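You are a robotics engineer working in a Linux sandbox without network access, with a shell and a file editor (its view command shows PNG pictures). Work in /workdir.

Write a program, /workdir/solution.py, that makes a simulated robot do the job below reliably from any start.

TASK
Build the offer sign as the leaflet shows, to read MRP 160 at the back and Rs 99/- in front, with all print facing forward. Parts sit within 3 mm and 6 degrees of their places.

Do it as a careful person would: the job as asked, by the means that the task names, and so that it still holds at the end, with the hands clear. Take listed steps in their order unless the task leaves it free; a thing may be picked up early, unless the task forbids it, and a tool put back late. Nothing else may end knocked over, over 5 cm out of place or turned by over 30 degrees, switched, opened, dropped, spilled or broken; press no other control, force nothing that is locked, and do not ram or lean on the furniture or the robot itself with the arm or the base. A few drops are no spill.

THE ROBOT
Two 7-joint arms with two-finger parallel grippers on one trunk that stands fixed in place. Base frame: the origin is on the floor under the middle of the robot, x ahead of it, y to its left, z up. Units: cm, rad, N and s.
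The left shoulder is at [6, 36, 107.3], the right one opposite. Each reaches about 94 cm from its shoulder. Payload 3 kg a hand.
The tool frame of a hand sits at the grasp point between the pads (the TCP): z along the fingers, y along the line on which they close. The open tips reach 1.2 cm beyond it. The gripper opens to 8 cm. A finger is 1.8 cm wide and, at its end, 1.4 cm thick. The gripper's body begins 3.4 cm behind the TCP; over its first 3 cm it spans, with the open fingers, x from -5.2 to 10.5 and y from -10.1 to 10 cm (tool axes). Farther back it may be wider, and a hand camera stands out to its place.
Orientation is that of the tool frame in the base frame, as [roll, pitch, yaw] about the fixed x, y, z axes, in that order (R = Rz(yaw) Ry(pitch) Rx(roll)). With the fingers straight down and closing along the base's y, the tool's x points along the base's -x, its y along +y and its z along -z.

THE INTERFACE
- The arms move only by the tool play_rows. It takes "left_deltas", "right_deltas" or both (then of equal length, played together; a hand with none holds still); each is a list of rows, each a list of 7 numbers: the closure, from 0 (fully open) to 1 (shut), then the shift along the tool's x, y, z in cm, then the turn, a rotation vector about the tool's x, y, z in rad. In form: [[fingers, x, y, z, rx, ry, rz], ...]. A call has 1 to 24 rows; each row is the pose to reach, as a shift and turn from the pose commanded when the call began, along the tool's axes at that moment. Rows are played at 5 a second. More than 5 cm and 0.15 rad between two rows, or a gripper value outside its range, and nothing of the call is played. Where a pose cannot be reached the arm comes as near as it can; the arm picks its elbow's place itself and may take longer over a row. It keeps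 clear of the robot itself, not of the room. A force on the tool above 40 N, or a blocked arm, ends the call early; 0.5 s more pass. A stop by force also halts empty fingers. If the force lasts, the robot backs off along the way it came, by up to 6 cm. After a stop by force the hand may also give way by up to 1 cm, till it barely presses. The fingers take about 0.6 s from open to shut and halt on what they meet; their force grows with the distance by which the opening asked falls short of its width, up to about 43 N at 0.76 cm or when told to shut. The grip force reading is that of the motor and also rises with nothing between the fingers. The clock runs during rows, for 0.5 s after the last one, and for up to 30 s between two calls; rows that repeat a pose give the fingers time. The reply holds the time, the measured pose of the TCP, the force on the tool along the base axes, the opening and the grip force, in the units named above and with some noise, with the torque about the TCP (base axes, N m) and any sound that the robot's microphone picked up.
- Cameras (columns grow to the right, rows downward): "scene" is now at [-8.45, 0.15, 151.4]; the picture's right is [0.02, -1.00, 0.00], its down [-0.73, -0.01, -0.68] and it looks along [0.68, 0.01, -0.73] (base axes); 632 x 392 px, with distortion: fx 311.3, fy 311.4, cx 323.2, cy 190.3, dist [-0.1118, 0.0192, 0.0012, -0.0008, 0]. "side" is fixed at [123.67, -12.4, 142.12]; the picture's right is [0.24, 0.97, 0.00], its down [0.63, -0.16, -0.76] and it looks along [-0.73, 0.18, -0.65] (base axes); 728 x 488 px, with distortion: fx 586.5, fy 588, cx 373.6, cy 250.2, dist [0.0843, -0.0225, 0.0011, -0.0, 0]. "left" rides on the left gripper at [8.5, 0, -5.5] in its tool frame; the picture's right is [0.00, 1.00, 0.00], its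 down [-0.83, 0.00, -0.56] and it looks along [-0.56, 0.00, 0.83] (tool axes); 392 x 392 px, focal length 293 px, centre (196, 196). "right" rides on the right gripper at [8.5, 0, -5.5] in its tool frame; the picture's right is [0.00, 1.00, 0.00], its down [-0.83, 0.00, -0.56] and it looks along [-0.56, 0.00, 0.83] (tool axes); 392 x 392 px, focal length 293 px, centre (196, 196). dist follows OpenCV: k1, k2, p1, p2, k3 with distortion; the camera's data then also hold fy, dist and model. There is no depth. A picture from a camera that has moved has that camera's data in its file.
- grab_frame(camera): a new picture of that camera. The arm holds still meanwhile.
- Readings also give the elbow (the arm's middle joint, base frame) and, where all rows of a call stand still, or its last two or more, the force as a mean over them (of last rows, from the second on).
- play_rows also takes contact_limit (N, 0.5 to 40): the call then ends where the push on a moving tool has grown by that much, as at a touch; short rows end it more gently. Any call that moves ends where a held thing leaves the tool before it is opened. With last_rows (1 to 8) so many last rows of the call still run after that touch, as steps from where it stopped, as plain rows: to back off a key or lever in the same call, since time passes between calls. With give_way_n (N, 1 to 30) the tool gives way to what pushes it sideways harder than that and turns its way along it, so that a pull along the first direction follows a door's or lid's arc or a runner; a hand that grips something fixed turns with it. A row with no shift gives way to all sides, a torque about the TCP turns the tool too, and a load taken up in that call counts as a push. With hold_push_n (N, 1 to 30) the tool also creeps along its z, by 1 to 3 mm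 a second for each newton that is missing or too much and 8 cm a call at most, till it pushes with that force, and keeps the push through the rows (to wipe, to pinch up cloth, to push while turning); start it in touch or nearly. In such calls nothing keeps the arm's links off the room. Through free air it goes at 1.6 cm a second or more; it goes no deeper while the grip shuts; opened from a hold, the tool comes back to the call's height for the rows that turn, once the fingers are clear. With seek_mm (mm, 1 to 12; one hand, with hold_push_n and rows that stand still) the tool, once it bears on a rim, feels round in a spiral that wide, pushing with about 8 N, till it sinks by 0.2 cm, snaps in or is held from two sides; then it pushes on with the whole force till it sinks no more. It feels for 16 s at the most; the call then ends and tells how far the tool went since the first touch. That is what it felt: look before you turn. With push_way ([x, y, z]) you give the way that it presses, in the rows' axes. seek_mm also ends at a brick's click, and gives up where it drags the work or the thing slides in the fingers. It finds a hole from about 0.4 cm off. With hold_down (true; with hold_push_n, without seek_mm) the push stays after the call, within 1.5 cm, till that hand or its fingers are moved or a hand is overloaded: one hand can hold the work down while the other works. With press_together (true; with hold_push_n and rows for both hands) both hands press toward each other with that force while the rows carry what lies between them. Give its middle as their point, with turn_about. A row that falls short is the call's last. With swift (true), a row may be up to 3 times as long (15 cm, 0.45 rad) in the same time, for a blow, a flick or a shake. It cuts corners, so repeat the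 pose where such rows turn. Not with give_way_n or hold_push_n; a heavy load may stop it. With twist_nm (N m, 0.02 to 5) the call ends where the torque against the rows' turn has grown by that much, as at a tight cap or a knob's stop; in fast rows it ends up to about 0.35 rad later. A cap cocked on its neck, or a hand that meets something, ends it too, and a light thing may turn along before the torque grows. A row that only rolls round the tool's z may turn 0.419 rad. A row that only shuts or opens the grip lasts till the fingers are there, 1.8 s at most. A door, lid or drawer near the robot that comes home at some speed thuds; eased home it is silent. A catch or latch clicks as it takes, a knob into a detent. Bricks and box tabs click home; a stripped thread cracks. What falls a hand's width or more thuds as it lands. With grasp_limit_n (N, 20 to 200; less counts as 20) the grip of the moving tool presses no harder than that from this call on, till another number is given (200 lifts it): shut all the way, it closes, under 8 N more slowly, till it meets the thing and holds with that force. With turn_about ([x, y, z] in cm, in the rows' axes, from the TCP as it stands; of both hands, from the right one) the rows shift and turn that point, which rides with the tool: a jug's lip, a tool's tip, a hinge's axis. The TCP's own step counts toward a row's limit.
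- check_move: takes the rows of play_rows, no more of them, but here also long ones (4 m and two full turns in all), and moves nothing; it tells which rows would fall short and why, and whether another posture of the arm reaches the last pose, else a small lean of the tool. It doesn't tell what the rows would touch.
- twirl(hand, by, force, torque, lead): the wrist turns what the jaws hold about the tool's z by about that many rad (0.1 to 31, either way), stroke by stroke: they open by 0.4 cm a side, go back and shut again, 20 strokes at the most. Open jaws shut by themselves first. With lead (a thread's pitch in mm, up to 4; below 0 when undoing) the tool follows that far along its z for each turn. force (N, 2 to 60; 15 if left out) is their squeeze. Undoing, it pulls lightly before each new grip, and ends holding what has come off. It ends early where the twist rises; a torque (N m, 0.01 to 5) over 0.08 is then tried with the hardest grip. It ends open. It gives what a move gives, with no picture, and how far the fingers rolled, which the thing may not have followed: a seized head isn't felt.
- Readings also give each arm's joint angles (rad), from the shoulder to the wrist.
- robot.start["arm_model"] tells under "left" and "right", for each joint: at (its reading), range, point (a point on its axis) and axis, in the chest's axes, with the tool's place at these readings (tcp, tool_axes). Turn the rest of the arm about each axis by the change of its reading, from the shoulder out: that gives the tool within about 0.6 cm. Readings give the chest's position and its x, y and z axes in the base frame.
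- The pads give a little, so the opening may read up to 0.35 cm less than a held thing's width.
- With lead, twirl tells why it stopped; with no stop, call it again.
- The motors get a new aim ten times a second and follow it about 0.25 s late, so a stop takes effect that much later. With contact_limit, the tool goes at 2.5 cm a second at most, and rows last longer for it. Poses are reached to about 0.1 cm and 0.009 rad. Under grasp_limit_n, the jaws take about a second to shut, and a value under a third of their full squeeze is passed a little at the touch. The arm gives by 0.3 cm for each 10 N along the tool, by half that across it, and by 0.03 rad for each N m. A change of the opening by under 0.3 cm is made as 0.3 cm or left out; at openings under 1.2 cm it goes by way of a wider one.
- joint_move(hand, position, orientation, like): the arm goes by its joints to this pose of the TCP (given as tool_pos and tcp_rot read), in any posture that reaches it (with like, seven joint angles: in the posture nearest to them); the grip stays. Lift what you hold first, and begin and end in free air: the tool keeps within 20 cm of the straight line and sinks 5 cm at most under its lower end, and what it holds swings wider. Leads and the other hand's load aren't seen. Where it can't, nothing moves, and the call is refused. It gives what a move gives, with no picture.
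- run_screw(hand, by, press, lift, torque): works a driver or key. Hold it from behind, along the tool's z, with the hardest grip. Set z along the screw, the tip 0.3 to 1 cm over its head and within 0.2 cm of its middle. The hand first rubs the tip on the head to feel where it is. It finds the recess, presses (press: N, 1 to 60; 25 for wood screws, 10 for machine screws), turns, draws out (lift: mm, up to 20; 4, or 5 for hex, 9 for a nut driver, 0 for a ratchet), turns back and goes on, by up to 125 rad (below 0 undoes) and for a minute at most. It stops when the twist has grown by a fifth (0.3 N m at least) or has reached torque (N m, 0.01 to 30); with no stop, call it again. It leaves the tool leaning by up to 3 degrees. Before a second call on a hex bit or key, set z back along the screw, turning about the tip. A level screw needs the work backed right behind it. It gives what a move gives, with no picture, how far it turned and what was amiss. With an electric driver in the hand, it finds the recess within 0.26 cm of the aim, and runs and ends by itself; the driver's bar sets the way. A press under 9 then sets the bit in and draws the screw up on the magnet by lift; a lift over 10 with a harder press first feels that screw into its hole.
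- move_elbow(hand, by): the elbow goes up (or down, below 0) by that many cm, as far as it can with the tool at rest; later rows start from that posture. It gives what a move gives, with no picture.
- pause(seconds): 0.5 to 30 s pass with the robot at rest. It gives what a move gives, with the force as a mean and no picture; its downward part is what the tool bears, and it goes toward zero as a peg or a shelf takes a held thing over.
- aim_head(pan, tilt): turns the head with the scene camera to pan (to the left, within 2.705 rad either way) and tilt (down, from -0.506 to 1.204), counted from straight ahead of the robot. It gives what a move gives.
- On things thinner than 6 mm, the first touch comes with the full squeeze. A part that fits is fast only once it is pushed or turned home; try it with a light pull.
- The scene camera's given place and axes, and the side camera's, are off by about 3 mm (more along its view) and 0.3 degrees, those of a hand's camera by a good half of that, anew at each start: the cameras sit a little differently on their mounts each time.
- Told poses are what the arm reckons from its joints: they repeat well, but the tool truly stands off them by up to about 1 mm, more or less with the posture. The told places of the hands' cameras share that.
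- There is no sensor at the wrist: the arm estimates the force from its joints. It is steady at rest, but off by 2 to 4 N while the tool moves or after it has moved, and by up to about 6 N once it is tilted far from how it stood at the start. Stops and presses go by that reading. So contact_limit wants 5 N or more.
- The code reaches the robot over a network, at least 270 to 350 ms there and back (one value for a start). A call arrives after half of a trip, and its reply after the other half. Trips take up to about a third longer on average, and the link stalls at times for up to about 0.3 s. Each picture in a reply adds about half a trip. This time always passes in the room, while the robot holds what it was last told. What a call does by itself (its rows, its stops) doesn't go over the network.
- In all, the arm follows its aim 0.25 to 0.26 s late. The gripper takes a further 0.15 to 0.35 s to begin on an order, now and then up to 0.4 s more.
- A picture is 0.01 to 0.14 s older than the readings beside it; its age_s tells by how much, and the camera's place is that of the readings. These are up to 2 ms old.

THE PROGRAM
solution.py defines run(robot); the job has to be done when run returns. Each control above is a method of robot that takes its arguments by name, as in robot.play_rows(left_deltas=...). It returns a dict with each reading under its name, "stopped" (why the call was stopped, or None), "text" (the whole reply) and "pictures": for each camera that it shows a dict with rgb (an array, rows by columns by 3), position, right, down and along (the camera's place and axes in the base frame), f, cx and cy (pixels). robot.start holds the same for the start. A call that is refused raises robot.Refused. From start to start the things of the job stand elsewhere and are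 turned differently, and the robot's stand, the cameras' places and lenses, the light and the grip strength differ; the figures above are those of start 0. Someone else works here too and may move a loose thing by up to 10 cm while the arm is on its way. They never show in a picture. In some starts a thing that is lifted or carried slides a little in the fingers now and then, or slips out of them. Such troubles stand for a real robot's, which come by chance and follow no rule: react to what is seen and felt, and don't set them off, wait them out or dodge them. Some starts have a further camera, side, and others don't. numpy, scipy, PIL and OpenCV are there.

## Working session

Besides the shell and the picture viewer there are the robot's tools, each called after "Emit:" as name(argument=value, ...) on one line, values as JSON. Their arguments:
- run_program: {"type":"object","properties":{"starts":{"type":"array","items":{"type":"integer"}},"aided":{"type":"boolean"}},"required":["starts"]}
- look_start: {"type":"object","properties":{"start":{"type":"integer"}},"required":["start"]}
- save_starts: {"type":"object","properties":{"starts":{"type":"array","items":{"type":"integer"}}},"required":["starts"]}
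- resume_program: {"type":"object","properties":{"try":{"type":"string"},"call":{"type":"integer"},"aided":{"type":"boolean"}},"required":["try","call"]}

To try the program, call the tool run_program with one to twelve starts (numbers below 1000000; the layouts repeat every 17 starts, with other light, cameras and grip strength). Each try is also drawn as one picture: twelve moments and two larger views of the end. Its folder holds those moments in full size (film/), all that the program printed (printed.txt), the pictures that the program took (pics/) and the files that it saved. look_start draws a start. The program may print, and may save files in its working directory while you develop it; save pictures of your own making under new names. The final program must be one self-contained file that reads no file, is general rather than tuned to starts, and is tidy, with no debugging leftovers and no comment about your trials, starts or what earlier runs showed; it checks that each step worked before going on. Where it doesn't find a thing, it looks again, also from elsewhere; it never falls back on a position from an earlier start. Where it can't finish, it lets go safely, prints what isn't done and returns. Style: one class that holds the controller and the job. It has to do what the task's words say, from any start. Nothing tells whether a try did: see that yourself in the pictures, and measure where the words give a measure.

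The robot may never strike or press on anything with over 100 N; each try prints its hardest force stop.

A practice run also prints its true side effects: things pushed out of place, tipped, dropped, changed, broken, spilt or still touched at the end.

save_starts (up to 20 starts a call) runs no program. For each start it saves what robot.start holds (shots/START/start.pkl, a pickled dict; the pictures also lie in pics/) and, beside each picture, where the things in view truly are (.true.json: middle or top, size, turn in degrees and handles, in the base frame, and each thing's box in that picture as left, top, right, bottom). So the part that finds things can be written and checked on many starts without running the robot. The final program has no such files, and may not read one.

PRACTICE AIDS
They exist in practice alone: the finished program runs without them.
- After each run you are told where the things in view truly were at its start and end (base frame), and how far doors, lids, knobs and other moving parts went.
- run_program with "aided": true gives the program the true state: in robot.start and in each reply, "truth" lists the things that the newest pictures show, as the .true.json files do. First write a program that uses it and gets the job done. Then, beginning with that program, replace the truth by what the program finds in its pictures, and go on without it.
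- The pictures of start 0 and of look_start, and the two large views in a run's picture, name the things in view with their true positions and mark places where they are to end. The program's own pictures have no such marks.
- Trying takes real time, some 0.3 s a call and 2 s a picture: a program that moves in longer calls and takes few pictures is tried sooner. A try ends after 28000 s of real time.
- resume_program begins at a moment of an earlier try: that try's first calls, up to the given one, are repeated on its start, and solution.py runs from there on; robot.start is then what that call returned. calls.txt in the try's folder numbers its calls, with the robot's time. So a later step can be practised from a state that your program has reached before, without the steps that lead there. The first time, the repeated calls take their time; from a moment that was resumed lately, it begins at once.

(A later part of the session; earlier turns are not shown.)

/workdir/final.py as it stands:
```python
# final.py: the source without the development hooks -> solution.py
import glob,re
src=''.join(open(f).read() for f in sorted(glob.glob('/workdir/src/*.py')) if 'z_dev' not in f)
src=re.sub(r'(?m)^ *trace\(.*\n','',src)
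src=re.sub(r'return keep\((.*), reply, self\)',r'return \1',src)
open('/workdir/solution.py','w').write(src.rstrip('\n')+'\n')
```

```bash
cd /workdir && python final.py; python lint.py; wc solution.py; awk 'length>120' solution.py | wc -l; grep -n -i -E "truth|debug|start ?[0-9]|trial|open\(|pickle|imwrite|save" solution.py | head -20
```

```text
undefined set()
[] 2103 []
  2103  14006 113919 solution.py
0
```

```bash
cd /workdir && sed -n 1,420p solution.py
```

```text
"""Builds the offer sign: MRP 160 in the back row, Rs 99/- in front, then the two posts and the header.

The hands' cameras find and read the parts. Each move is planned against boxes around all known things, steered by
sight and checked afterwards. After a setback the robot looks at the whole table again and goes on from what it sees.
Lengths are in cm and angles in rad, in the base frame.
"""
import itertools
from collections import Counter
from types import SimpleNamespace

import cv2
import numpy as np
from scipy import ndimage
from scipy.spatial.transform import Rotation

HANDS = ("left", "right")
UP = np.array([0.0, 0.0, 1.0])
CORNERS = np.array(list(itertools.product((-1, 1), repeat=3)))


# Geometry: poses are 4 x 4 matrices, boxes are pairs of a pose and half sizes


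def altered(item, **changes):
    return SimpleNamespace(**{**vars(item), **changes})


def grid(xs, ys, zs):
    return np.array(list(itertools.product(xs, ys, zs)))


def round_turn(step):
    """Angles all the way round, so many degrees apart."""
    return np.radians(np.arange(0, 360, step))


def frame(position=(0.0, 0.0, 0.0), turn=(0.0, 0.0, 0.0)):
    """Homogeneous pose from a position and a rotation vector."""
    pose = np.eye(4)
    pose[:3, :3] = cv2.Rodrigues(np.asarray(turn, float))[0]
    pose[:3, 3] = position
    return pose


def upright(x, y, z, yaw):
    return frame((x, y, z), (0.0, 0.0, yaw))


def inverse(pose):
    result = np.eye(4)
    result[:3, :3] = pose[:3, :3].T
    result[:3, 3] = -pose[:3, :3].T @ pose[:3, 3]
    return result


def carry(pose, points):
    return np.asarray(points, float) @ pose[:3, :3].T + pose[:3, 3]


def shifted(pose, shift):
    result = pose.copy()
    result[:3, 3] += shift
    return result


def turn_of(matrix):
    return Rotation.from_matrix(matrix[..., :3, :3]).as_rotvec()


def yaw_of(pose):
    return float(np.arctan2(pose[1, 0], pose[0, 0]))


def length(vector):
    return np.linalg.norm(vector, axis=-1)


def unit(vector):
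    return vector / np.maximum(length(vector), 1e-9)[..., None]


def apart(first, second):
    """Distance and angle between two poses."""
    return float(length(first[:3, 3] - second[:3, 3])), float(length(turn_of(inverse(first) @ second)))


def is_near(first, second, distance, angle):
    return length(first[:3, 3] - second[:3, 3]) < distance and apart(first, second)[1] < angle


def blend(first, second, share):
    step = inverse(first) @ second
    return first @ frame(step[:3, 3] * share, turn_of(step) * share)


def span(low, high):
    """Box between two corners, as (pose, half sizes)."""
    low, high = np.asarray(low, float), np.asarray(high, float)
    return frame((low + high) / 2), np.abs(high - low) / 2


def box_gaps(poses_a, halves_a, poses_b, halves_b):
    """Lower bound of the distance between pairs of boxes, by separating axes; below 0 they overlap."""
    turn = np.einsum("nki,nkj->nij", poses_a[:, :3, :3], poses_b[:, :3, :3])
    offset = np.einsum("nki,nk->ni", poses_a[:, :3, :3], poses_b[:, :3, 3] - poses_a[:, :3, 3])
    size = np.abs(turn)
    along_a = np.abs(offset) - halves_a - np.einsum("nij,nj->ni", size, halves_b)
    along_b = np.abs(np.einsum("ni,nij->nj", offset, turn)) - halves_b - np.einsum("nij,ni->nj", size, halves_a)
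    one, two = [1, 2, 0], [2, 0, 1]
    crossed = (np.abs(offset[:, two, None] * turn[:, one] - offset[:, one, None] * turn[:, two])
               - halves_a[:, one, None] * size[:, two] - halves_a[:, two, None] * size[:, one]
               - halves_b[:, None, one] * size[:, :, two] - halves_b[:, None, two] * size[:, :, one])
    sine = np.sqrt(np.maximum(1 - turn ** 2, 0))
    crossed = np.where(sine > 0.05, crossed / np.maximum(sine, 0.05), -np.inf)
    return np.maximum(np.maximum(along_a.max(1), along_b.max(1)), crossed.max((1, 2)))


# The things of the job: their edges, boxes and print


def edge_points(points, first, second, radius, crease=1.0):
    """Rows of [axis of the rounding, the normals of both faces, radius, weight where both faces show]."""
    points = np.atleast_2d(points)
    first, second = np.broadcast_to(first, points.shape), np.broadcast_to(second, points.shape)
    core = points - radius * (first + second) / (1 + (first * second).sum(1, keepdims=True))
    return np.column_stack([core, first, second, np.full(len(points), radius), np.full(len(points), crease)])


def spaced(low, high, spacing):
    return np.linspace(low + 0.3, high - 0.3, max(2, round((high - low) / spacing)))


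def box_edges(low, high, radius, spacing):
    rows, axes = [], np.eye(3)
    for along, side_a, side_b in itertools.product(range(3), (-1, 1), (-1, 1)):
        a, b = (along + 1) % 3, (along + 2) % 3
        corner = axes[a] * (high if side_a > 0 else low)[a] + axes[b] * (high if side_b > 0 else low)[b]
        points = corner + np.outer(spaced(low[along], high[along], spacing), axes[along])
        rows.append(edge_points(points, side_a * axes[a], side_b * axes[b], radius, 0.5))
    return np.vstack(rows)


def socket_edges(centre, half):
    rows, axes = [], np.eye(3)
    for across, side in itertools.product((0, 1), (-1, 1)):
        run = spaced(-half[1 - across], half[1 - across], 0.5)
        points = centre + side * half[across] * axes[across] + np.outer(run, axes[1 - across])
        rows.append(edge_points(points, UP, -side * axes[across], 0.1))
    return np.vstack(rows)


def spokes(count, phase=0.0):
    angles = (np.arange(count) + phase) * 2 * np.pi / count
    return np.column_stack([np.cos(angles), np.sin(angles), np.zeros(count)])


def hole_edges(centre, radius):
    return edge_points(centre + radius * spokes(12), UP, -spokes(12), 0.1)


def base_edges():
    back = box_edges((-10, RISER, -2.9), (10, 5.9, 2.9), 0.0, 0.8)
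    front = box_edges((-10, -5.9, -2.9), (10, RISER, -0.9), 0.0, 0.8)
    steps = np.vstack([back, front])
    steps = steps[(np.abs(steps[:, 1] - RISER) > 0.01) | (steps[:, 2] > -0.91)]
    sockets = [socket_edges(np.array([x, y, top]), (1.475, 0.975)) for y, top in ROWS for x in COLUMNS]
    return np.vstack([steps, *sockets, *(hole_edges(np.array([x, HOLE_Y, 2.9]), 0.68) for x in HOLES_X)])


def post_edges():
    """A rod whose ends taper to flat tips."""
    rows = [edge_points(0.6 / np.cos(np.pi / 8) * spokes(8, 0.5) + z * UP, spokes(8), spokes(8, 1), 0.6, 0.0)
            for z in spaced(-4.3, 4.3, 0.7)]
    for end in (-UP, UP):
        taper = unit(0.45 * spokes(24) + 0.24 * end)
        rows += [edge_points(0.36 * spokes(24) + 4.75 * end, end, taper, 0.03, 0.7),
                 edge_points(0.6 * spokes(24) + 4.3 * end, taper, spokes(24), 0.03, 0.0)]
    return np.vstack(rows)


def board_edges():
    edges = box_edges((-21.1, -15, -0.05), (21.1, 15, 0.05), 0.0, 1.0)
    return np.column_stack([carry(BOARD, edges[:, :3]), edges[:, 3:6] @ BOARD[:3, :3].T,
                            edges[:, 6:9] @ BOARD[:3, :3].T, edges[:, 9:]])


def shape(half, edges, boxes=None):
    half = np.array(half)
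    return SimpleNamespace(half=half, boxes=boxes or [span(-half, half)], edges=edges)


# The base, about its middle: y and top of the back and the front row, x of the sockets, the post holes.
ROWS = ((0.45, 2.9), (-4.15, -0.9))
COLUMNS = (-6.6, -2.2, 2.2, 6.6)
RISER, HOLE_Y, HOLES_X = -1.15, 4.25, (-7.0, 7.0)
# The leaflet's slanted board, about the middle of the leaflet and its foot.
BOARD = frame((0, -2.55, 0.1), (1.07, 0, 0))

SHAPES = {
    "block": shape((1.4, 0.9, 2.3), box_edges((-1.4, -0.9, -2.3), (1.4, 0.9, 2.3), 0.12, 0.4)),
    "post": shape((0.6, 0.6, 4.75), post_edges()),
    "header": shape((10, 1.2, 3.1), box_edges((-10, -1.2, -3.1), (10, 1.2, 3.1), 0.05, 0.5)),
    "holder": shape((2, 4.2, 1.5), np.vstack([box_edges((-2, -4.2, -1.5), (2, 4.2, 1.5), 0.0, 0.5),
                                              *(hole_edges(np.array([0, y, 1.5]), 0.75) for y in (-2.4, 2.4))])),
    "base": shape((10, 5.9, 2.9), base_edges(),
                  [span((-10, RISER, -2.9), (10, 5.9, 2.9)), span((-10, -5.9, -2.9), (10, RISER, -0.9))]),
    "leaflet": shape((21, 9.65, 13.25), board_edges(),
                     [(BOARD, np.array([21, 15.0, 0.5])), span((-21, -9.65, -13.25), (21, 9.65, -12.75))]),
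}

# Print as strokes (x1, z1, x2, z2, width) on the front face, about the part's middle.
BARS = {"a": (-0.65, 1.78, 0.65, 1.78), "b": (0.65, 1.78, 0.65, 0.52), "c": (0.65, 0.52, 0.65, -0.74),
        "d": (-0.65, -0.74, 0.65, -0.74), "e": (-0.65, -0.74, -0.65, 0.52), "f": (-0.65, 0.52, -0.65, 1.78),
        "g": (-0.65, 0.52, 0.65, 0.52)}
PRINTS = {digit: [(*BARS[bar], 0.3) for bar in bars]
          for digit, bars in (("0", "abcdef"), ("5", "afgcd"), ("6", "afgcde"), ("8", "abcdefg"), ("9", "abcdfg"))}
PRINTS.update({
    "1": [(0, 1.78, 0, -0.74, 0.3)],
    "/-": [(-0.85, -0.7, -0.07, 1.72, 0.3), (0.28, 0.35, 0.95, 0.35, 0.3)],
    "MRP": [(-0.5, 0.55, 0.5, 0.55, 1.2)],
    "Rs": [(-0.45, 0.0, -0.45, 1.0, 0.75), (0.5, -0.1, 0.5, 0.5, 0.6)],
    "BLEACH": [(-7.5, 0.9, -1.5, 0.9, 2.8), (1.5, 1.0, 8.5, 1.0, 0.8), (-10, -2.5, 10, -2.5, 2.0)],
})
LABELS = {("block", "red"): ("MRP",), ("block", "green"): ("Rs",), ("block", "white"): ("0", "1", "6", "8"),
          ("block", "yellow"): ("5", "9", "/-"), ("header", "green"): ("BLEACH",)}
HALF_TURNS = [frame(turn=np.pi * axis) for axis in (np.zeros(3), *np.eye(3))]


def thing(kind, pose, colour=None):
    return SimpleNamespace(kind=kind, pose=pose, colour=colour, shape=SHAPES[kind],
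                           label="post" if kind == "post" else None, left=(),
                           evidence=np.zeros((len(HALF_TURNS), len(LABELS.get((kind, colour), ())))))


def boxes_of(things):
    return [(item.pose @ pose, half) for item in things for pose, half in item.shape.boxes]


# Seeing


def colour_masks(rgb):
    """Pixels by colour, judged against the wood of the table in the same picture."""
    logs = np.log(cv2.GaussianBlur(rgb, (0, 0), 0.7) + 4)
    red, blue, level = logs[..., 0] - logs[..., 1], logs[..., 2] - logs[..., 1], logs[..., 1]
    wood = (red > 0.03) & (red < 0.45) & (blue < -0.18) & (blue > -0.8) & (level > 3)
    for _ in range(2):
        if wood.sum() < 200:
            break
        red, blue, level = (plane - np.median(plane[wood]) for plane in (red, blue, level))
        wood = (np.abs(red) < 0.06) & (np.abs(blue) < 0.1)
    tint = red + 0.58 * blue
    grey = (np.abs(tint) < 0.14) & (blue > 0.16)
    bright = level - 2 * (blue - 0.35) > -0.1
    yellow = (blue < -0.45) & (tint < -0.3) & (red > -0.25) & (level > -1.2)
    masks = {"wood": (np.abs(tint) < 0.14) & (blue < 0.14), "grey": grey, "white": grey & bright,
             "slate": grey & ~bright, "yellow": yellow, "red": (red > 0.5) & (tint > 0.35),
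             "green": (tint < -0.22) & (red < -0.15) & ~yellow}
    return {name: mask.astype(np.float32) for name, mask in masks.items()}


def picture_of(data, camera):
    """A picture free of distortion, with the camera's pose and the colour masks."""
    lens = np.array([[data["f"], 0, data["cx"] - 0.5], [0, data.get("fy", data["f"]), data["cy"] - 0.5], [0, 0, 1]])
    rgb = np.asarray(data["rgb"], np.float32)
    if data.get("dist") is not None:
        rgb = cv2.undistort(rgb, lens, np.array(data["dist"], float))
    pose = frame(data["position"])
    pose[:3, :3] = Rotation.from_matrix(np.column_stack([data["right"], data["down"], data["along"]])).as_matrix()
    return SimpleNamespace(camera=camera, pose=pose, lens=lens, rgb=rgb, masks=colour_masks(rgb),
                           fingers=[], free=np.ones(rgb.shape[:2], np.float32))


def without(picture, boxes, grown):
    """The picture with the pixels that show these boxes left out of account."""
    free = picture.free.copy()
    for box, half in boxes:
        corners = project(picture, carry(box, CORNERS * (half + grown)))
        cv2.fillConvexPoly(free, cv2.convexHull(corners.round().astype(np.int32)), 0)
    return altered(picture, free=free)


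def project(picture, points):
    local = carry(inverse(picture.pose), points) @ picture.lens.T
    return local[..., :2] / np.maximum(local[..., 2:], 0.5)


def sample(image, pixels):
    pixels = np.asarray(pixels, np.float32)
    return cv2.remap(image, pixels[..., 0], pixels[..., 1], cv2.INTER_LINEAR, borderMode=cv2.BORDER_REPLICATE)


def in_frame(picture, pixels, border=3):
    return ((pixels > border) & (pixels < np.array(picture.rgb.shape[1::-1]) - 1 - border)).all(-1)


def hidden(eye, points, boxes, grown=0.0):
    """Which points lie behind one of the boxes, seen from the eye."""
    result = np.zeros(points.shape[:-1], bool)
    for pose, half in boxes:
        start = carry(inverse(pose), eye)
        rays = (points - eye) @ pose[:3, :3] + 1e-9
        first, second = (-half - grown - start) / rays, (half + grown - start) / rays
        enter, leave = np.minimum(first, second).max(-1), np.maximum(first, second).min(-1)
        result |= (enter < leave) & (enter < 1) & (leave > 0)
    return result


# The map of the work area: its corner, its cell and its number of cells along x and y.
MAP_CORNER, MAP_CELL, MAP_SIZE = np.array([16.0, -36.0]), 0.25, (352, 352)


def map_warp(picture, height):
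    """Homography from the map's cells at this height to the pixels of a picture."""
    cells = np.array([[MAP_CELL, 0, MAP_CORNER[0]], [0, MAP_CELL, MAP_CORNER[1]], [0, 0, height], [0, 0, 1]])
    return picture.lens @ inverse(picture.pose)[:3] @ cells


def votes(pictures, colour, height):
    """For each map cell at this height: the share of pictures that show the colour there, and how many see it."""
    shown, seen = np.zeros(MAP_SIZE[::-1], np.float32), np.zeros(MAP_SIZE[::-1], np.float32)
    columns, rows = np.arange(MAP_SIZE[0]), np.arange(MAP_SIZE[1])[:, None]
    for picture in pictures:
        warp = map_warp(picture, height)
        ahead = warp[2, 0] * columns + warp[2, 1] * rows + warp[2, 2] > 1
        flags = cv2.INTER_LINEAR | cv2.WARP_INVERSE_MAP
        shown += ahead * cv2.warpPerspective(picture.masks[colour] * picture.free, warp, MAP_SIZE, flags=flags)
        seen += ahead * cv2.warpPerspective(picture.free, warp, MAP_SIZE, flags=flags)
    return shown / np.maximum(seen, 0.5), seen


def table_height(pictures):
    """The height at which the pictures agree best on where the wood is."""
    heights, disagreement = np.arange(60.0, 90.0, 0.5), []
    for height in heights:
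        share, seen = votes(pictures, "wood", height)
        weight = np.maximum(seen - 1, 0)
        disagreement.append((share * (1 - share) * weight).sum() / (share * weight).sum())
    return float(heights[np.argmin(disagreement)])


def stencil(yaw, filled, empty, reach):
    """Filter that gives the mean over the filled rectangles (x1, y1, x2, y2) less that over the empty ones."""
    steps = np.arange(-round(reach / MAP_CELL), round(reach / MAP_CELL) + 1) * MAP_CELL
    x = np.cos(yaw) * steps + np.sin(yaw) * steps[:, None]
    y = np.cos(yaw) * steps[:, None] - np.sin(yaw) * steps
    kernel = np.zeros(x.shape)
    for rectangles, sign in ((filled, 1), (empty, -1)):
        for x1, y1, x2, y2 in rectangles:
            cover = np.clip(np.minimum(np.minimum(x - x1, x2 - x), np.minimum(y - y1, y2 - y)) / MAP_CELL + 0.5, 0, 1)
            kernel += sign * cover / cover.sum() / len(rectangles)
    return kernel.astype(np.float32)


def top_stencil(half_x, half_y, gap=0.15, rim=0.6):
    """Filled and empty rectangles for a flat top that stands free."""
    x, y = half_x + gap, half_y + gap
    return ([(gap - half_x, gap - half_y, half_x - gap, half_y - gap)],
            [(-x, y, x, y + rim), (-x, -y - rim, x, -y), (x, -y, x + rim, y), (-x - rim, -y, -x, y)])


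def search(layers, yaws, least, spacing, most, allowed=True):
    """Best places (score, x, y, yaw) for layers of (map, filled, empty), at least the spacing apart."""
    best, turn = np.full(MAP_SIZE[::-1], -9.0), np.zeros(MAP_SIZE[::-1])
    for yaw in yaws:
        score = np.mean([cv2.filter2D(plane, -1, stencil(yaw, filled, empty, 1.42 * np.abs(filled + empty).max()),
                                      borderType=cv2.BORDER_CONSTANT) for plane, filled, empty in layers], 0)
        turn[score > best] = yaw
        best = np.maximum(best, score)
    found, best = [], np.where(allowed, best, -9.0)
    while len(found) < most and best.max() > least:
        row, column = np.unravel_index(best.argmax(), best.shape)
        found.append((best[row, column], *(MAP_CORNER + MAP_CELL * np.array([column, row])), turn[row, column]))
        cv2.circle(best, (int(column), int(row)), round(spacing / MAP_CELL), -9.0, -1)
    return found


def solid(pictures, colour, height):
    """Map of the cells that nearly all pictures show in this colour."""
    share, seen = votes(pictures, colour, height)
    return (np.clip((share - 0.45) / 0.45, 0, 1) * (seen > 1.5)).astype(np.float32)


def outline(item, picture, others):
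    """The visible edge points of a thing: where they are, their pixels, the normals there and their weights."""
    edges, eye = item.shape.edges, carry(inverse(item.pose), picture.pose[:3, 3])
    sight = unit(eye - edges[:, :3])
    facing = np.column_stack([(edges[:, 3:6] * sight).sum(1), (edges[:, 6:9] * sight).sum(1)]) > 0
    tangent, middle = unit(np.cross(edges[:, 3:6], edges[:, 6:9])), unit(edges[:, 3:6] + edges[:, 6:9])
    aside = unit(np.cross(tangent, sight))
    aside *= np.sign((aside * middle).sum(1, keepdims=True))
    crease = facing.all(1)
    local = edges[:, :3] + edges[:, 9:10] * np.where(crease[:, None], middle, aside)
    weights = np.where(crease, edges[:, 10], 1.0)
    points = carry(item.pose, local)
    pixels = project(picture, points)
    keep = facing.any(1) & (weights > 0) & in_frame(picture, pixels) & (np.abs((tangent * sight).sum(1)) < 0.97)
    keep[keep] = ~(hidden(eye, local[keep], item.shape.boxes, -0.25)
                   | hidden(picture.pose[:3, 3], points[keep], picture.fingers)
                   | hidden(picture.pose[:3, 3], points[keep], others, 0.05))
    run = unit(project(picture, points[keep] + 0.01 * tangent[keep] @ item.pose[:3, :3].T) - pixels[keep])
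    return points[keep], pixels[keep], run[:, ::-1] * (1, -1), weights[keep]


def in_sight(item, pictures, others):
    """How many points of a thing's outline the pictures show."""
    return sum(outline(item, picture, others)[3].sum() for picture in pictures)


def edge_terms(item, pictures, others, pivot, reach):
    """Edge strength across each outline point, and the pixels it moves by per twist of the pivot or the camera."""
    offsets, terms = np.arange(-reach, reach + 0.25, 0.5), []
    for index, picture in enumerate(pictures):
        points, pixels, normals, weights = outline(item, picture, others)
        if len(points) < 4:
            continue
        line = pixels[:, None] + np.arange(-reach - 1, reach + 1.25, 0.5)[:, None] * normals[:, None]
        run = normals[:, None, ::-1] * (1, -1)
        colours = np.mean([sample(picture.rgb, line + step * run) for step in (-1.5, -0.5, 0.5, 1.5)], 0)
        change = length(colours[:, 4:] + colours[:, 3:-1] - colours[:, 1:-3] - colours[:, :-4]) / 2
```

Emit:
run_program(starts=[82,83,84,85,86,87,88,89,90,91,92,93])

```text
start 82: the program ran to its end; ended at 1052 s after 590 calls; force stops 0; side effects: none; picture: runs/037_start82/film.png
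truly, at the start (base frame, cm): sign base middle [62.8, 7.1, 76.9], turned 0.0 degrees; red word block middle [82.1, -3.5, 76.3], turned -127.0 degrees; white one block middle [47.5, -7.6, 76.3], turned -36.0 degrees; white six block middle [69.0, -12.1, 76.3], turned -175.0 degrees; white zero block middle [68.0, -2.5, 76.3], turned -142.0 degrees; green word block middle [64.4, -9.7, 76.3], turned 125.0 degrees; yellow nine block middle [75.8, -4.3, 76.3], turned -69.0 degrees; yellow nine block middle [50.1, -2.7, 76.3], turned -153.0 degrees; yellow stroke block middle [86.8, 14.3, 76.3], turned -102.0 degrees; sign post middle [73.4, 18.6, 79.3], turned -64.0 degrees; sign post middle [77.7, 20.7, 79.3], turned -64.0 degrees; sign header middle [56.0, 21.8, 77.1], turned 8.0 degrees; sign leaflet middle [63.6, 39.4, 87.3], turned 0.0 degrees; white eight block middle [48.2, 1.5, 76.3], turned -4.0 degrees; post holder middle [75.6, 19.7, 75.5], turned 116.0 degrees
truly, at the end (base frame, cm): sign base middle [62.8, 7.1, 76.9], turned 0.0 degrees; red word block middle [56.2, 7.6, 80.9], turned 0.0 degrees; white one block middle [60.6, 7.6, 80.9], turned 0.0 degrees; white six block middle [65.0, 7.6, 80.9], turned 0.0 degrees; white zero block middle [69.4, 7.6, 80.9], turned 0.0 degrees; green word block middle [56.2, 3.0, 77.1], turned 0.0 degrees; yellow nine block middle [60.6, 3.0, 77.1], turned 0.0 degrees; yellow nine block middle [65.0, 3.0, 77.1], turned 0.0 degrees; yellow stroke block middle [69.4, 3.0, 77.1], turned 0.0 degrees; sign post middle [55.8, 11.4, 81.5], turned -164.0 degrees; sign post middle [69.8, 11.4, 81.5], turned -178.0 degrees; sign header middle [62.7, 11.5, 87.6], turned 0.0 degrees; sign leaflet middle [63.6, 39.4, 87.3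], turned 0.0 degrees
Setback: the part slipped out of the fingers.
Setback: the part slipped out of the fingers.
Setback: the header is not where it should be.
The sign is built.

start 83: the program ran to its end; ended at 1180 s after 612 calls; force stops 0; side effects: none; picture: runs/037_start83/film.png
truly, at the start (base frame, cm): sign base middle [63.5, 7.5, 76.9], turned 175.0 degrees; red word block middle [56.7, 19.3, 76.3], turned -13.0 degrees; white one block middle [49.8, 16.3, 76.3], turned -46.0 degrees; white six block middle [76.4, -2.4, 76.3], turned -8.0 degrees; white zero block middle [41.7, 24.9, 76.3], turned -46.0 degrees; green word block middle [48.5, 0.7, 76.3], turned 4.0 degrees; yellow nine block middle [76.1, 28.5, 76.3], turned -44.0 degrees; yellow nine block middle [42.5, 6.3, 76.3], turned -37.0 degrees; yellow stroke block middle [87.2, 18.7, 76.3], turned -171.0 degrees; sign post middle [71.7, 22.1, 79.3], turned -113.0 degrees; sign post middle [76.1, 20.2, 79.3], turned -113.0 degrees; sign header middle [57.0, 24.6, 77.1], turned -2.0 degrees; sign leaflet middle [60.1, 42.8, 87.3], turned 2.0 degrees; post holder middle [73.9, 21.1, 75.5], turned 67.0 degrees; white eight block middle [48.2, 6.5, 76.3], turned -4.0 degrees; yellow five block middle [77.5, 13.5, 76.3], turned -2.0 degrees
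truly, at the end (base frame, cm): sign base middle [63.4, 7.5, 76.9], turned 176.0 degrees; red word block middle [70.0, 6.6, 80.9], turned 176.0 degrees; white one block middle [65.5, 6.9, 80.9], turned 176.0 degrees; white six block middle [61.2, 7.2, 80.9], turned 176.0 degrees; white zero block middle [56.8, 7.5, 80.9], turned 176.0 degrees; green word block middle [70.3, 11.1, 77.1], turned 175.0 degrees; yellow nine block middle [61.5, 11.8, 77.1], turned 176.0 degrees; yellow nine block middle [65.9, 11.5, 77.1], turned 175.0 degrees; yellow stroke block middle [57.1, 12.1, 77.1], turned 176.0 degrees; sign post middle [70.1, 2.8, 81.5], turned 11.0 degrees; sign post middle [56.1, 3.8, 81.5], turned 25.0 degrees; sign header middle [63.2, 3.3, 87.6], turned 176.0 degrees; sign leaflet middle [60.1, 42.8, 87.3], turned 2.0 degrees
Setback: the part slipped out of the fingers.
Setback: the part slipped out of the fingers.
Setback: the fingers missed the yellow block.
The sign is built.

start 84: the program ran to its end; ended at 653 s after 384 calls; force stops 0; side effects: none; picture: runs/037_start84/film.png
truly, at the start (base frame, cm): sign base middle [63.3, 2.7, 76.9], turned -4.0 degrees; red word block middle [78.5, -12.8, 76.3], turned 37.0 degrees; white one block middle [45.1, 8.8, 76.3], turned -49.0 degrees; white six block middle [74.6, 15.9, 76.3], turned -134.0 degrees; white zero block middle [40.8, -2.6, 76.3], turned 118.0 degrees; green word block middle [56.3, -7.0, 76.3], turned -179.0 degrees; yellow nine block middle [67.7, -15.8, 76.3], turned 134.0 degrees; yellow nine block middle [74.8, -7.8, 76.3], turned 4.0 degrees; yellow stroke block middle [64.8, -8.6, 76.3], turned -54.0 degrees; sign post middle [80.3, 12.0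, 79.3], turned -64.0 degrees; sign post middle [84.6, 14.1, 79.3], turned -64.0 degrees; sign header middle [49.1, 14.1, 77.1], turned -3.0 degrees; sign leaflet middle [62.7, 35.6, 87.3], turned -13.0 degrees; white eight block middle [48.2, -3.5, 76.3], turned -4.0 degrees; yellow five block middle [77.5, 3.5, 76.3], turned -2.0 degrees
truly, at the end (base frame, cm): sign base middle [63.2, 2.6, 76.9], turned -4.0 degrees; red word block middle [56.7, 3.6, 80.9], turned -4.0 degrees; white one block middle [61.1, 3.3, 80.9], turned -4.0 degrees; white six block middle [65.4, 3.0, 80.9], turned -4.0 degrees; white zero block middle [69.8, 2.6, 80.9], turned -4.0 degrees; green word block middle [56.3, -1.0, 77.1], turned -4.0 degrees; yellow nine block middle [60.7, -1.3, 77.1], turned -4.0 degrees; yellow nine block middle [65.1, -1.6, 77.1], turned -4.0 degrees; yellow stroke block middle [69.5, -1.9, 77.1], turned -4.0 degrees; sign post middle [56.5, 7.4, 81.5], turned -160.0 degrees; sign post middle [70.5, 6.4, 81.5], turned 174.0 degrees; sign header middle [63.5, 7.0, 87.6], turned -4.0 degrees; sign leaflet middle [62.7, 35.6, 87.3], turned -13.0 degrees
The sign is built.

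start 85: the program ran to its end; ended at 760 s after 432 calls; force stops 0; side effects: none; picture: runs/037_start85/film.png
truly, at the start (base frame, cm): sign base middle [62.2, 2.1, 76.9], turned -57.0 degrees; red word block middle [83.9, -4.4, 76.3], turned -61.0 degrees; white one block middle [68.1, -12.4, 76.3], turned -22.0 degrees; white six block middle [76.9, 0.7, 76.3], turned 115.0 degrees; white zero block middle [48.1, 11.6, 76.3], turned 179.0 degrees; green word block middle [42.8, 10.4, 76.3], turned -35.0 degrees; yellow nine block middle [83.1, 3.2, 76.3], turned 120.0 degrees; yellow nine block middle [43.1, 2.1, 76.3], turned 148.0 degrees; yellow stroke block middle [69.2, 21.8, 76.3], turned 5.0 degrees; sign post middle [78.9, 15.8, 79.3], turned -110.0 degrees; sign post middle [83.4, 14.2, 79.3], turned -110.0 degrees; sign header middle [52.4, 21.6, 77.1], turned -5.0 degrees; sign leaflet middle [62.7, 36.5, 87.3], turned 2.0 degrees; white eight block middle [48.2, 1.5, 76.3], turned -4.0 degrees; yellow five block middle [77.5, 8.5, 76.3], turned -2.0 degrees; post holder middle [81.1, 15.0, 75.5], turned 70.0 degrees
truly, at the end (base frame, cm): sign base middle [62.2, 2.1, 76.9], turned -57.0 degrees; red word block middle [59.1, 7.9, 80.9], turned -57.0 degrees; white one block middle [61.5, 4.2, 80.9], turned -57.0 degrees; white six block middle [63.8, 0.4, 80.9], turned -57.0 degrees; white zero block middle [66.2, -3.3, 80.9], turned -57.0 degrees; green word block middle [55.3, 5.4, 77.1], turned -57.0 degrees; yellow nine block middle [59.9, -2.0, 77.1], turned -57.0 degrees; yellow nine block middle [57.6, 1.6, 77.1], turned -57.0 degrees; yellow stroke block middle [62.4, -5.7, 77.1], turned -57.0 degrees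; sign post middle [62.0, 10.3, 81.5], turned 154.0 degrees; sign post middle [69.6, -1.5, 81.5], turned 122.0 degrees; sign header middle [65.8, 4.4, 87.6], turned -58.0 degrees; sign leaflet middle [62.7, 36.5, 87.3], turned 2.0 degrees
The sign is built.

start 86: the program ran to its end; ended at 657 s after 366 calls; force stops 0; side effects: none; picture: runs/037_start86/film.png
truly, at the start (base frame, cm): sign base middle [50.2, 6.0, 76.9], turned -107.0 degrees; red word block middle [68.4, -4.6, 76.3], turned 8.0 degrees; white one block middle [62.4, -2.6, 76.3], turned -42.0 degrees; white six block middle [76.2, -15.7, 76.3], turned 146.0 degrees; white zero block middle [63.5, -9.1, 76.3], turned -80.0 degrees; green word block middle [54.1, -13.4, 76.3], turned -28.0 degrees; yellow nine block middle [43.2, -11.4, 76.3], turned -132.0 degrees; yellow nine block middle [32.4, -12.4, 76.3], turned 73.0 degrees; yellow stroke block middle [41.0, -16.9, 76.3], turned -19.0 degrees; sign post middle [64.4, 15.0, 79.3], turned -82.0 degrees; sign post middle [69.2, 15.6, 79.3], turned -82.0 degrees; sign header middle [34.6, 9.6, 77.1], turned 65.0 degrees; sign leaflet middle [52.9, 34.6, 87.3], turned 10.0 degrees; post holder middle [66.8, 15.3, 75.5], turned 98.0 degrees; yellow five block middle [67.5, 3.5, 76.3], turned -2.0 degrees; white eight block middle [38.2, -3.5, 76.3], turned -4.0 degrees
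truly, at the end (base frame, cm): sign base middle [50.2, 6.0, 76.9], turned -107.0 degrees; red word block middle [52.6, 12.2, 80.9], turned -107.0 degrees; white one block middle [51.3, 7.9, 80.9], turned -107.0 degrees; white six block middle [49.9, 3.8, 80.9], turned -107.0 degrees; white zero block middle [48.6, -0.4, 80.9], turned -108.0 degrees; green word block middle [48.3, 13.5, 77.1], turned -107.0 degrees; yellow nine block middle [45.6, 5.2, 77.1], turned -107.0 degrees; yellow nine block middle [46.9, 9.3, 77.1], turned -108.0 degrees; yellow stroke block middle [44.3, 1.0, 77.1], turned -107.0 degrees; sign post middle [52.1, -1.9, 81.5], turned 87.0 degrees; sign post middle [56.3, 11.4, 81.5], turned 125.0 degrees; sign header middle [54.3, 4.8, 87.6], turned -108.0 degrees; sign leaflet middle [52.9, 34.6, 87.3], turned 10.0 degrees
The sign is built.

start 87: the program ran to its end; ended at 898 s after 500 calls; force stops 1, the hardest at 40 N; side effects: none; picture: runs/037_start87/film.png
truly, at the start (base frame, cm): sign base middle [63.6, 7.9, 76.9], turned 1.0 degrees; red word block middle [84.2, 9.5, 76.3], turned 166.0 degrees; white one block middle [62.5, -0.8, 76.3], turned 178.0 degrees; white six block middle [73.4, -4.8, 76.3], turned 122.0 degrees; white zero block middle [48.6, 8.2, 76.3], turned -89.0 degrees; green word block middle [44.6, 16.7, 76.3], turned -177.0 degrees; yellow nine block middle [65.3, -9.1, 76.3], turned 151.0 degrees; yellow nine block middle [48.1, -2.7, 76.3], turned 144.0 degrees; yellow stroke block middle [87.1, 20.6, 76.3], turned 56.0 degrees; sign post middle [76.8, 18.0, 79.3], turned -89.0 degrees; sign post middle [81.6, 18.1, 79.3], turned -89.0 degrees; sign header middle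 [60.3, 18.2, 77.1], turned -2.0 degrees; sign leaflet middle [66.1, 35.6, 87.3], turned 5.0 degrees; post holder middle [79.2, 18.1, 75.5], turned 91.0 degrees; white eight block middle [48.2, 1.5, 76.3], turned -4.0 degrees; yellow five block middle [77.5, 8.5, 76.3], turned -2.0 degrees
truly, at the end (base frame, cm): sign base middle [60.8, 8.8, 76.9], turned 2.0 degrees; red word block middle [54.2, 9.0, 80.9], turned 2.0 degrees; white one block middle [58.5, 9.2, 80.9], turned 2.0 degrees; white six block middle [63.0, 9.4, 80.9], turned 2.0 degrees; white zero block middle [67.3, 9.6, 80.9], turned 2.0 degrees; green word block middle [54.3, 4.5, 77.1], turned 2.0 degrees; yellow nine block middle [58.7, 4.6, 77.1], turned 2.0 degrees; yellow nine block middle [63.1, 4.9, 77.1], turned 3.0 degrees; yellow stroke block middle [67.5, 5.0, 77.1], turned 2.0 degrees; sign post middle [53.6, 12.9, 81.5], turned 16.0 degrees; sign post middle [67.6, 13.4, 81.5], turned 89.0 degrees; sign header middle [60.5, 13.2, 87.6], turned 2.0 degrees; sign leaflet middle [66.1, 35.6, 87.3], turned 5.0 degrees
Setback: the base is not where it should be.
The sign is built.

start 88: the program ran to its end; ended at 729 s after 436 calls; force stops 0; side effects: none; picture: runs/037_start88/film.png
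truly, at the start (base frame, cm): sign base middle [61.4, 10.6, 76.9], turned -2.0 degrees; red word block middle [62.9, -7.6, 76.3], turned -163.0 degrees; white one block middle [54.9, -3.5, 76.3], turned -71.0 degrees; white six block middle [62.8, 20.6, 76.3], turned 127.0 degrees; white zero block middle [83.1, -10.1, 76.3], turned 151.0 degrees; green word block middle [42.0, -2.7, 76.3], turned 80.0 degrees; yellow nine block middle [73.0, -10.3, 76.3], turned -95.0 degrees; yellow nine block middle [59.8, -1.9, 76.3], turned -155.0 degrees; yellow stroke block middle [68.3, -4.3, 76.3], turned -150.0 degrees; sign post middle [75.4, 16.9, 79.3], turned -103.0 degrees; sign post middle [80.1, 15.8, 79.3], turned -103.0 degrees; sign header middle [43.0, 13.4, 77.1], turned -56.0 degrees; sign leaflet middle [66.0, 38.0, 87.3], turned -2.0 degrees; white eight block middle [48.2, 1.5, 76.3], turned -4.0 degrees; post holder middle [77.8, 16.4, 75.5], turned 77.0 degrees; yellow five block middle [77.5, 8.5, 76.3], turned -2.0 degrees
truly, at the end (base frame, cm): sign base middle [61.9, 7.6, 76.9], turned -4.0 degrees; red word block middle [55.3, 8.5, 80.9], turned -4.0 degrees; white one block middle [59.7, 8.3, 80.9], turned -4.0 degrees; white six block middle [64.1, 8.0, 80.9], turned -4.0 degrees; white zero block middle [68.5, 7.7, 80.9], turned -4.0 degrees; green word block middle [55.1, 4.0, 77.1], turned -4.0 degrees; yellow nine block middle [59.5, 3.7, 77.1], turned -4.0 degrees; yellow nine block middle [63.9, 3.4, 77.1], turned -4.0 degrees; yellow stroke block middle [68.3, 3.1, 77.1], turned -4.0 degrees; sign post middle [55.2, 12.4, 81.5], turned -1.0 degrees; sign post middle [69.2, 11.5, 81.5], turned -6.0 degrees; sign header middle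 [62.3, 11.9, 87.6], turned -4.0 degrees; sign leaflet middle [66.0, 38.0, 87.3], turned -2.0 degrees
Setback: the base is not where it should be.
Setback: the base is not where it should be.
The sign is built.

start 89: the program ran to its end; ended at 809 s after 465 calls; force stops 0; side effects: none; picture: runs/037_start89/film.png
truly, at the start (base frame, cm): sign base middle [63.6, 2.4, 76.9], turned -2.0 degrees; red word block middle [48.0, 1.3, 76.3], turned 107.0 degrees; white one block middle [41.4, -3.0, 76.3], turned 143.0 degrees; white six block middle [83.6, -4.0, 76.3], turned 47.0 degrees; white zero block middle [61.3, -11.1, 76.3], turned 101.0 degrees; green word block middle [55.4, -13.3, 76.3], turned 145.0 degrees; yellow nine block middle [67.8, -11.3, 76.3], turned 42.0 degrees; yellow nine block middle [44.1, 19.0, 76.3], turned 162.0 degrees; yellow stroke block middle [87.6, 16.9, 76.3], turned -129.0 degrees; sign post middle [69.6, 18.1, 79.3], turned -95.0 degrees; sign post middle [74.4, 17.7, 79.3], turned -95.0 degrees; sign header middle [52.0, 13.3, 77.1], turned 6.0 degrees; sign leaflet middle [68.8, 32.7, 87.3], turned -3.0 degrees; white eight block middle [48.2, -3.5, 76.3], turned -4.0 degrees; post holder middle [72.0, 17.9, 75.5], turned 85.0 degrees; yellow five block middle [77.5, 3.5, 76.3], turned -2.0 degrees
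truly, at the end (base frame, cm): sign base middle [63.6, 2.4, 76.9], turned -2.0 degrees; red word block middle [57.0, 3.1, 80.9], turned -2.0 degrees; white one block middle [61.4, 2.9, 80.9], turned -2.0 degrees; white six block middle [65.8, 2.7, 80.9], turned -2.0 degrees; white zero block middle [70.2, 2.6, 80.9], turned -2.0 degrees; green word block middle [56.8, -1.5, 77.1], turned -2.0 degrees; yellow nine block middle [61.2, -1.7, 77.1], turned -2.0 degrees; yellow nine block middle [65.7, -1.8, 77.1], turned -2.0 degrees; yellow stroke block middle [70.0, -2.0, 77.1], turned -2.0 degrees; sign post middle [70.7, 6.4, 81.5], turned 29.0 degrees; sign post middle [56.7, 6.9, 81.5], turned -153.0 degrees; sign header middle [63.7, 6.7, 87.6], turned -1.0 degrees; sign leaflet middle [68.8, 32.7, 87.3], turned -3.0 degrees
Setback: the part slipped out of the fingers.
The sign is built.

start 90: the program ran to its end; ended at 682 s after 383 calls; force stops 0; side effects: none; picture: runs/037_start90/film.png
truly, at the start (base frame, cm): sign base middle [62.5, 5.9, 76.9], turned -5.0 degrees; red word block middle [50.3, -6.6, 76.3], turned -102.0 degrees; white one block middle [43.8, 9.9, 76.3], turned 11.0 degrees; white six block middle [72.2, -9.8, 76.3], turned -59.0 degrees; white zero block middle [41.1, -6.5, 76.3], turned 75.0 degrees; green word block middle [72.7, -3.9, 76.3], turned 1.0 degrees; yellow nine block middle [75.9, 3.4, 76.3], turned -73.0 degrees; yellow nine block middle [60.2, -8.2, 76.3], turned 102.0 degrees; yellow stroke block middle [82.8, 4.5, 76.3], turned -92.0 degrees; sign post middle [74.0, 16.9, 79.3], turned -93.0 degrees; sign post middle [78.8, 16.7, 79.3], turned -93.0 degrees; sign header middle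 [52.7, 17.4, 77.1], turned -5.0 degrees; sign leaflet middle [67.2, 31.6, 87.3], turned 0.0 degrees; white eight block middle [48.2, 1.5, 76.3], turned -4.0 degrees; yellow five block middle [77.5, 8.5, 76.3], turned -2.0 degrees; post holder middle [76.4, 16.8, 75.5], turned 87.0 degrees
truly, at the end (base frame, cm): sign base middle [62.4, 5.8, 76.9], turned -6.0 degrees; red word block middle [55.9, 7.0, 80.9], turned -6.0 degrees; white one block middle [60.4, 6.6, 80.9], turned -6.0 degrees; white six block middle [64.6, 6.1, 80.9], turned -6.0 degrees; white zero block middle [69.0, 5.6, 80.9], turned -6.0 degrees; green word block middle [55.5, 2.4, 77.1], turned -5.0 degrees; yellow nine block middle [64.2, 1.5, 77.1], turned -6.0 degrees; yellow nine block middle [59.8, 1.9, 77.1], turned -6.0 degrees; yellow stroke block middle [68.6, 1.1, 77.1], turned -6.0 degrees; sign post middle [55.9, 10.8, 81.5], turned 100.0 degrees; sign post middle [69.9, 9.4, 81.5], turned 54.0 degrees; sign header middle [63.0, 10.2, 87.6], turned -6.0 degrees; sign leaflet middle [67.2, 31.6, 87.3], turned 0.0 degrees
The sign is built.

start 91: the program ran to its end; ended at 694 s after 393 calls; force stops 0; side effects: none; picture: runs/037_start91/film.png
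truly, at the start (base frame, cm): sign base middle [57.8, 7.1, 76.9], turned 0.0 degrees; red word block middle [77.3, -8.4, 76.3], turned -159.0 degrees; white one block middle [49.5, -7.0, 76.3], turned -53.0 degrees; white six block middle [63.0, -6.8, 76.3], turned 2.0 degrees; white zero block middle [44.3, 17.3, 76.3], turned 112.0 degrees; green word block middle [71.6, -6.3, 76.3], turned -127.0 degrees; yellow nine block middle [71.6, 2.0, 76.3], turned 131.0 degrees; yellow nine block middle [54.9, 17.3, 76.3], turned 1.0 degrees; yellow stroke block middle [78.8, -3.5, 76.3], turned -151.0 degrees; sign post middle [67.3, 19.6, 79.3], turned -66.0 degrees; sign post middle [71.7, 21.5, 79.3], turned -66.0 degrees; sign header middle [47.8, 23.7, 77.1], turned -8.0 degrees; sign leaflet middle [58.0, 40.4, 87.3], turned 5.0 degrees; post holder middle [69.5, 20.6, 75.5], turned 114.0 degrees; yellow five block middle [72.5, 8.5, 76.3], turned -2.0 degrees; white eight block middle [43.2, 1.5, 76.3], turned -4.0 degrees
truly, at the end (base frame, cm): sign base middle [57.7, 7.1, 76.9], turned 0.0 degrees; red word block middle [51.1, 7.6, 80.9], turned 0.0 degrees; white one block middle [55.6, 7.6, 80.9], turned 0.0 degrees; white six block middle [60.0, 7.6, 80.9], turned 0.0 degrees; white zero block middle [64.3, 7.6, 80.9], turned 0.0 degrees; green word block middle [51.2, 3.1, 77.1], turned 0.0 degrees; yellow nine block middle [55.6, 3.0, 77.1], turned 0.0 degrees; yellow nine block middle [59.9, 3.0, 77.1], turned 0.0 degrees; yellow stroke block middle [64.4, 3.0, 77.1], turned 0.0 degrees; sign post middle [64.7, 11.4, 81.5], turned -94.0 degrees; sign post middle [50.8, 11.4, 81.5], turned -91.0 degrees; sign header middle [57.8, 11.4, 87.6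], turned 0.0 degrees; sign leaflet middle [58.0, 40.4, 87.3], turned 5.0 degrees
The sign is built.

start 92: the program ran to its end; ended at 660 s after 372 calls; force stops 0; side effects: none; picture: runs/037_start92/film.png
truly, at the start (base frame, cm): sign base middle [62.2, 2.6, 76.9], turned -1.0 degrees; red word block middle [46.8, -9.1, 76.3], turned 45.0 degrees; white one block middle [45.9, 1.9, 76.3], turned -57.0 degrees; white six block middle [82.6, 3.2, 76.3], turned 95.0 degrees; white zero block middle [42.5, 7.7, 76.3], turned 17.0 degrees; green word block middle [56.6, -16.0, 76.3], turned 128.0 degrees; yellow nine block middle [68.4, -6.9, 76.3], turned 164.0 degrees; yellow nine block middle [66.8, -15.6, 76.3], turned -77.0 degrees; yellow stroke block middle [58.0, -10.2, 76.3], turned 5.0 degrees; sign post middle [76.1, 11.4, 79.3], turned -101.0 degrees; sign post middle [80.9, 10.4, 79.3], turned -101.0 degrees; sign header middle [48.7, 15.4, 77.1], turned 8.0 degrees; sign leaflet middle [67.3, 30.6, 87.3], turned 0.0 degrees; white eight block middle [48.2, -3.5, 76.3], turned -4.0 degrees; post holder middle [78.5, 10.9, 75.5], turned 79.0 degrees; yellow five block middle [77.5, 3.5, 76.3], turned -2.0 degrees
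truly, at the end (base frame, cm): sign base middle [62.2, 2.6, 76.9], turned -1.0 degrees; red word block middle [55.6, 3.2, 80.9], turned -1.0 degrees; white one block middle [60.0, 3.1, 80.9], turned 0.0 degrees; white six block middle [64.4, 3.0, 80.9], turned -1.0 degrees; white zero block middle [68.8, 3.0, 80.9], turned -1.0 degrees; green word block middle [55.6, -1.4, 77.1], turned -1.0 degrees; yellow nine block middle [64.4, -1.6, 77.1], turned -1.0 degrees; yellow nine block middle [60.0, -1.5, 77.1], turned -1.0 degrees; yellow stroke block middle [68.8, -1.6, 77.1], turned -1.0 degrees; sign post middle [55.3, 7.0, 81.5], turned 16.0 degrees; sign post middle [69.2, 6.8, 81.5], turned 0.0 degrees; sign header middle [62.3, 6.8, 87.6], turned -1.0 degrees; sign leaflet middle [67.3, 30.6, 87.3], turned 0.0 degrees
The sign is built.

start 93: the program ran to its end; ended at 744 s after 416 calls; force stops 0; side effects: none; picture: runs/037_start93/film.png
truly, at the start (base frame, cm): sign base middle [57.6, 2.8, 76.9], turned 0.0 degrees; red word block middle [57.5, -7.4, 76.3], turned -152.0 degrees; white one block middle [39.0, -9.7, 76.3], turned 141.0 degrees; white six block middle [82.4, 7.5, 76.3], turned -119.0 degrees; white zero block middle [41.6, 9.7, 76.3], turned -30.0 degrees; green word block middle [67.3, -14.6, 76.3], turned -125.0 degrees; yellow nine block middle [71.4, -7.9, 76.3], turned 75.0 degrees; yellow nine block middle [49.8, -13.6, 76.3], turned -27.0 degrees; yellow stroke block middle [60.1, -12.3, 76.3], turned 34.0 degrees; sign post middle [71.6, 9.0, 79.3], turned -72.0 degrees; sign post middle [76.2, 10.5, 79.3], turned -72.0 degrees; sign header middle [57.6, 13.4, 77.1], turned 172.0 degrees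; sign leaflet middle [56.0, 34.4, 87.3], turned 2.0 degrees; white eight block middle [43.2, -3.5, 76.3], turned -4.0 degrees; post holder middle [73.9, 9.7, 75.5], turned 108.0 degrees; yellow five block middle [72.5, 3.5, 76.3], turned -2.0 degrees
truly, at the end (base frame, cm): sign base middle [57.3, 2.7, 76.9], turned 0.0 degrees; red word block middle [50.7, 3.2, 80.9], turned 0.0 degrees; white one block middle [55.0, 3.2, 80.9], turned -1.0 degrees; white six block middle [59.5, 3.2, 80.9], turned 0.0 degrees; white zero block middle [63.9, 3.1, 80.9], turned -1.0 degrees; green word block middle [50.7, -1.3, 77.1], turned 0.0 degrees; yellow nine block middle [59.4, -1.4, 77.1], turned 0.0 degrees; yellow nine block middle [55.0, -1.4, 77.1], turned 0.0 degrees; yellow stroke block middle [63.8, -1.5, 77.1], turned -1.0 degrees; sign post middle [50.3, 7.0, 81.5], turned -158.0 degrees; sign post middle [64.3, 7.0, 81.5], turned 70.0 degrees; sign header middle [57.3, 7.0, 87.6], turned -1.0 degrees; sign leaflet middle [56.0, 34.4, 87.3], turned 2.0 degrees
The sign is built.
```

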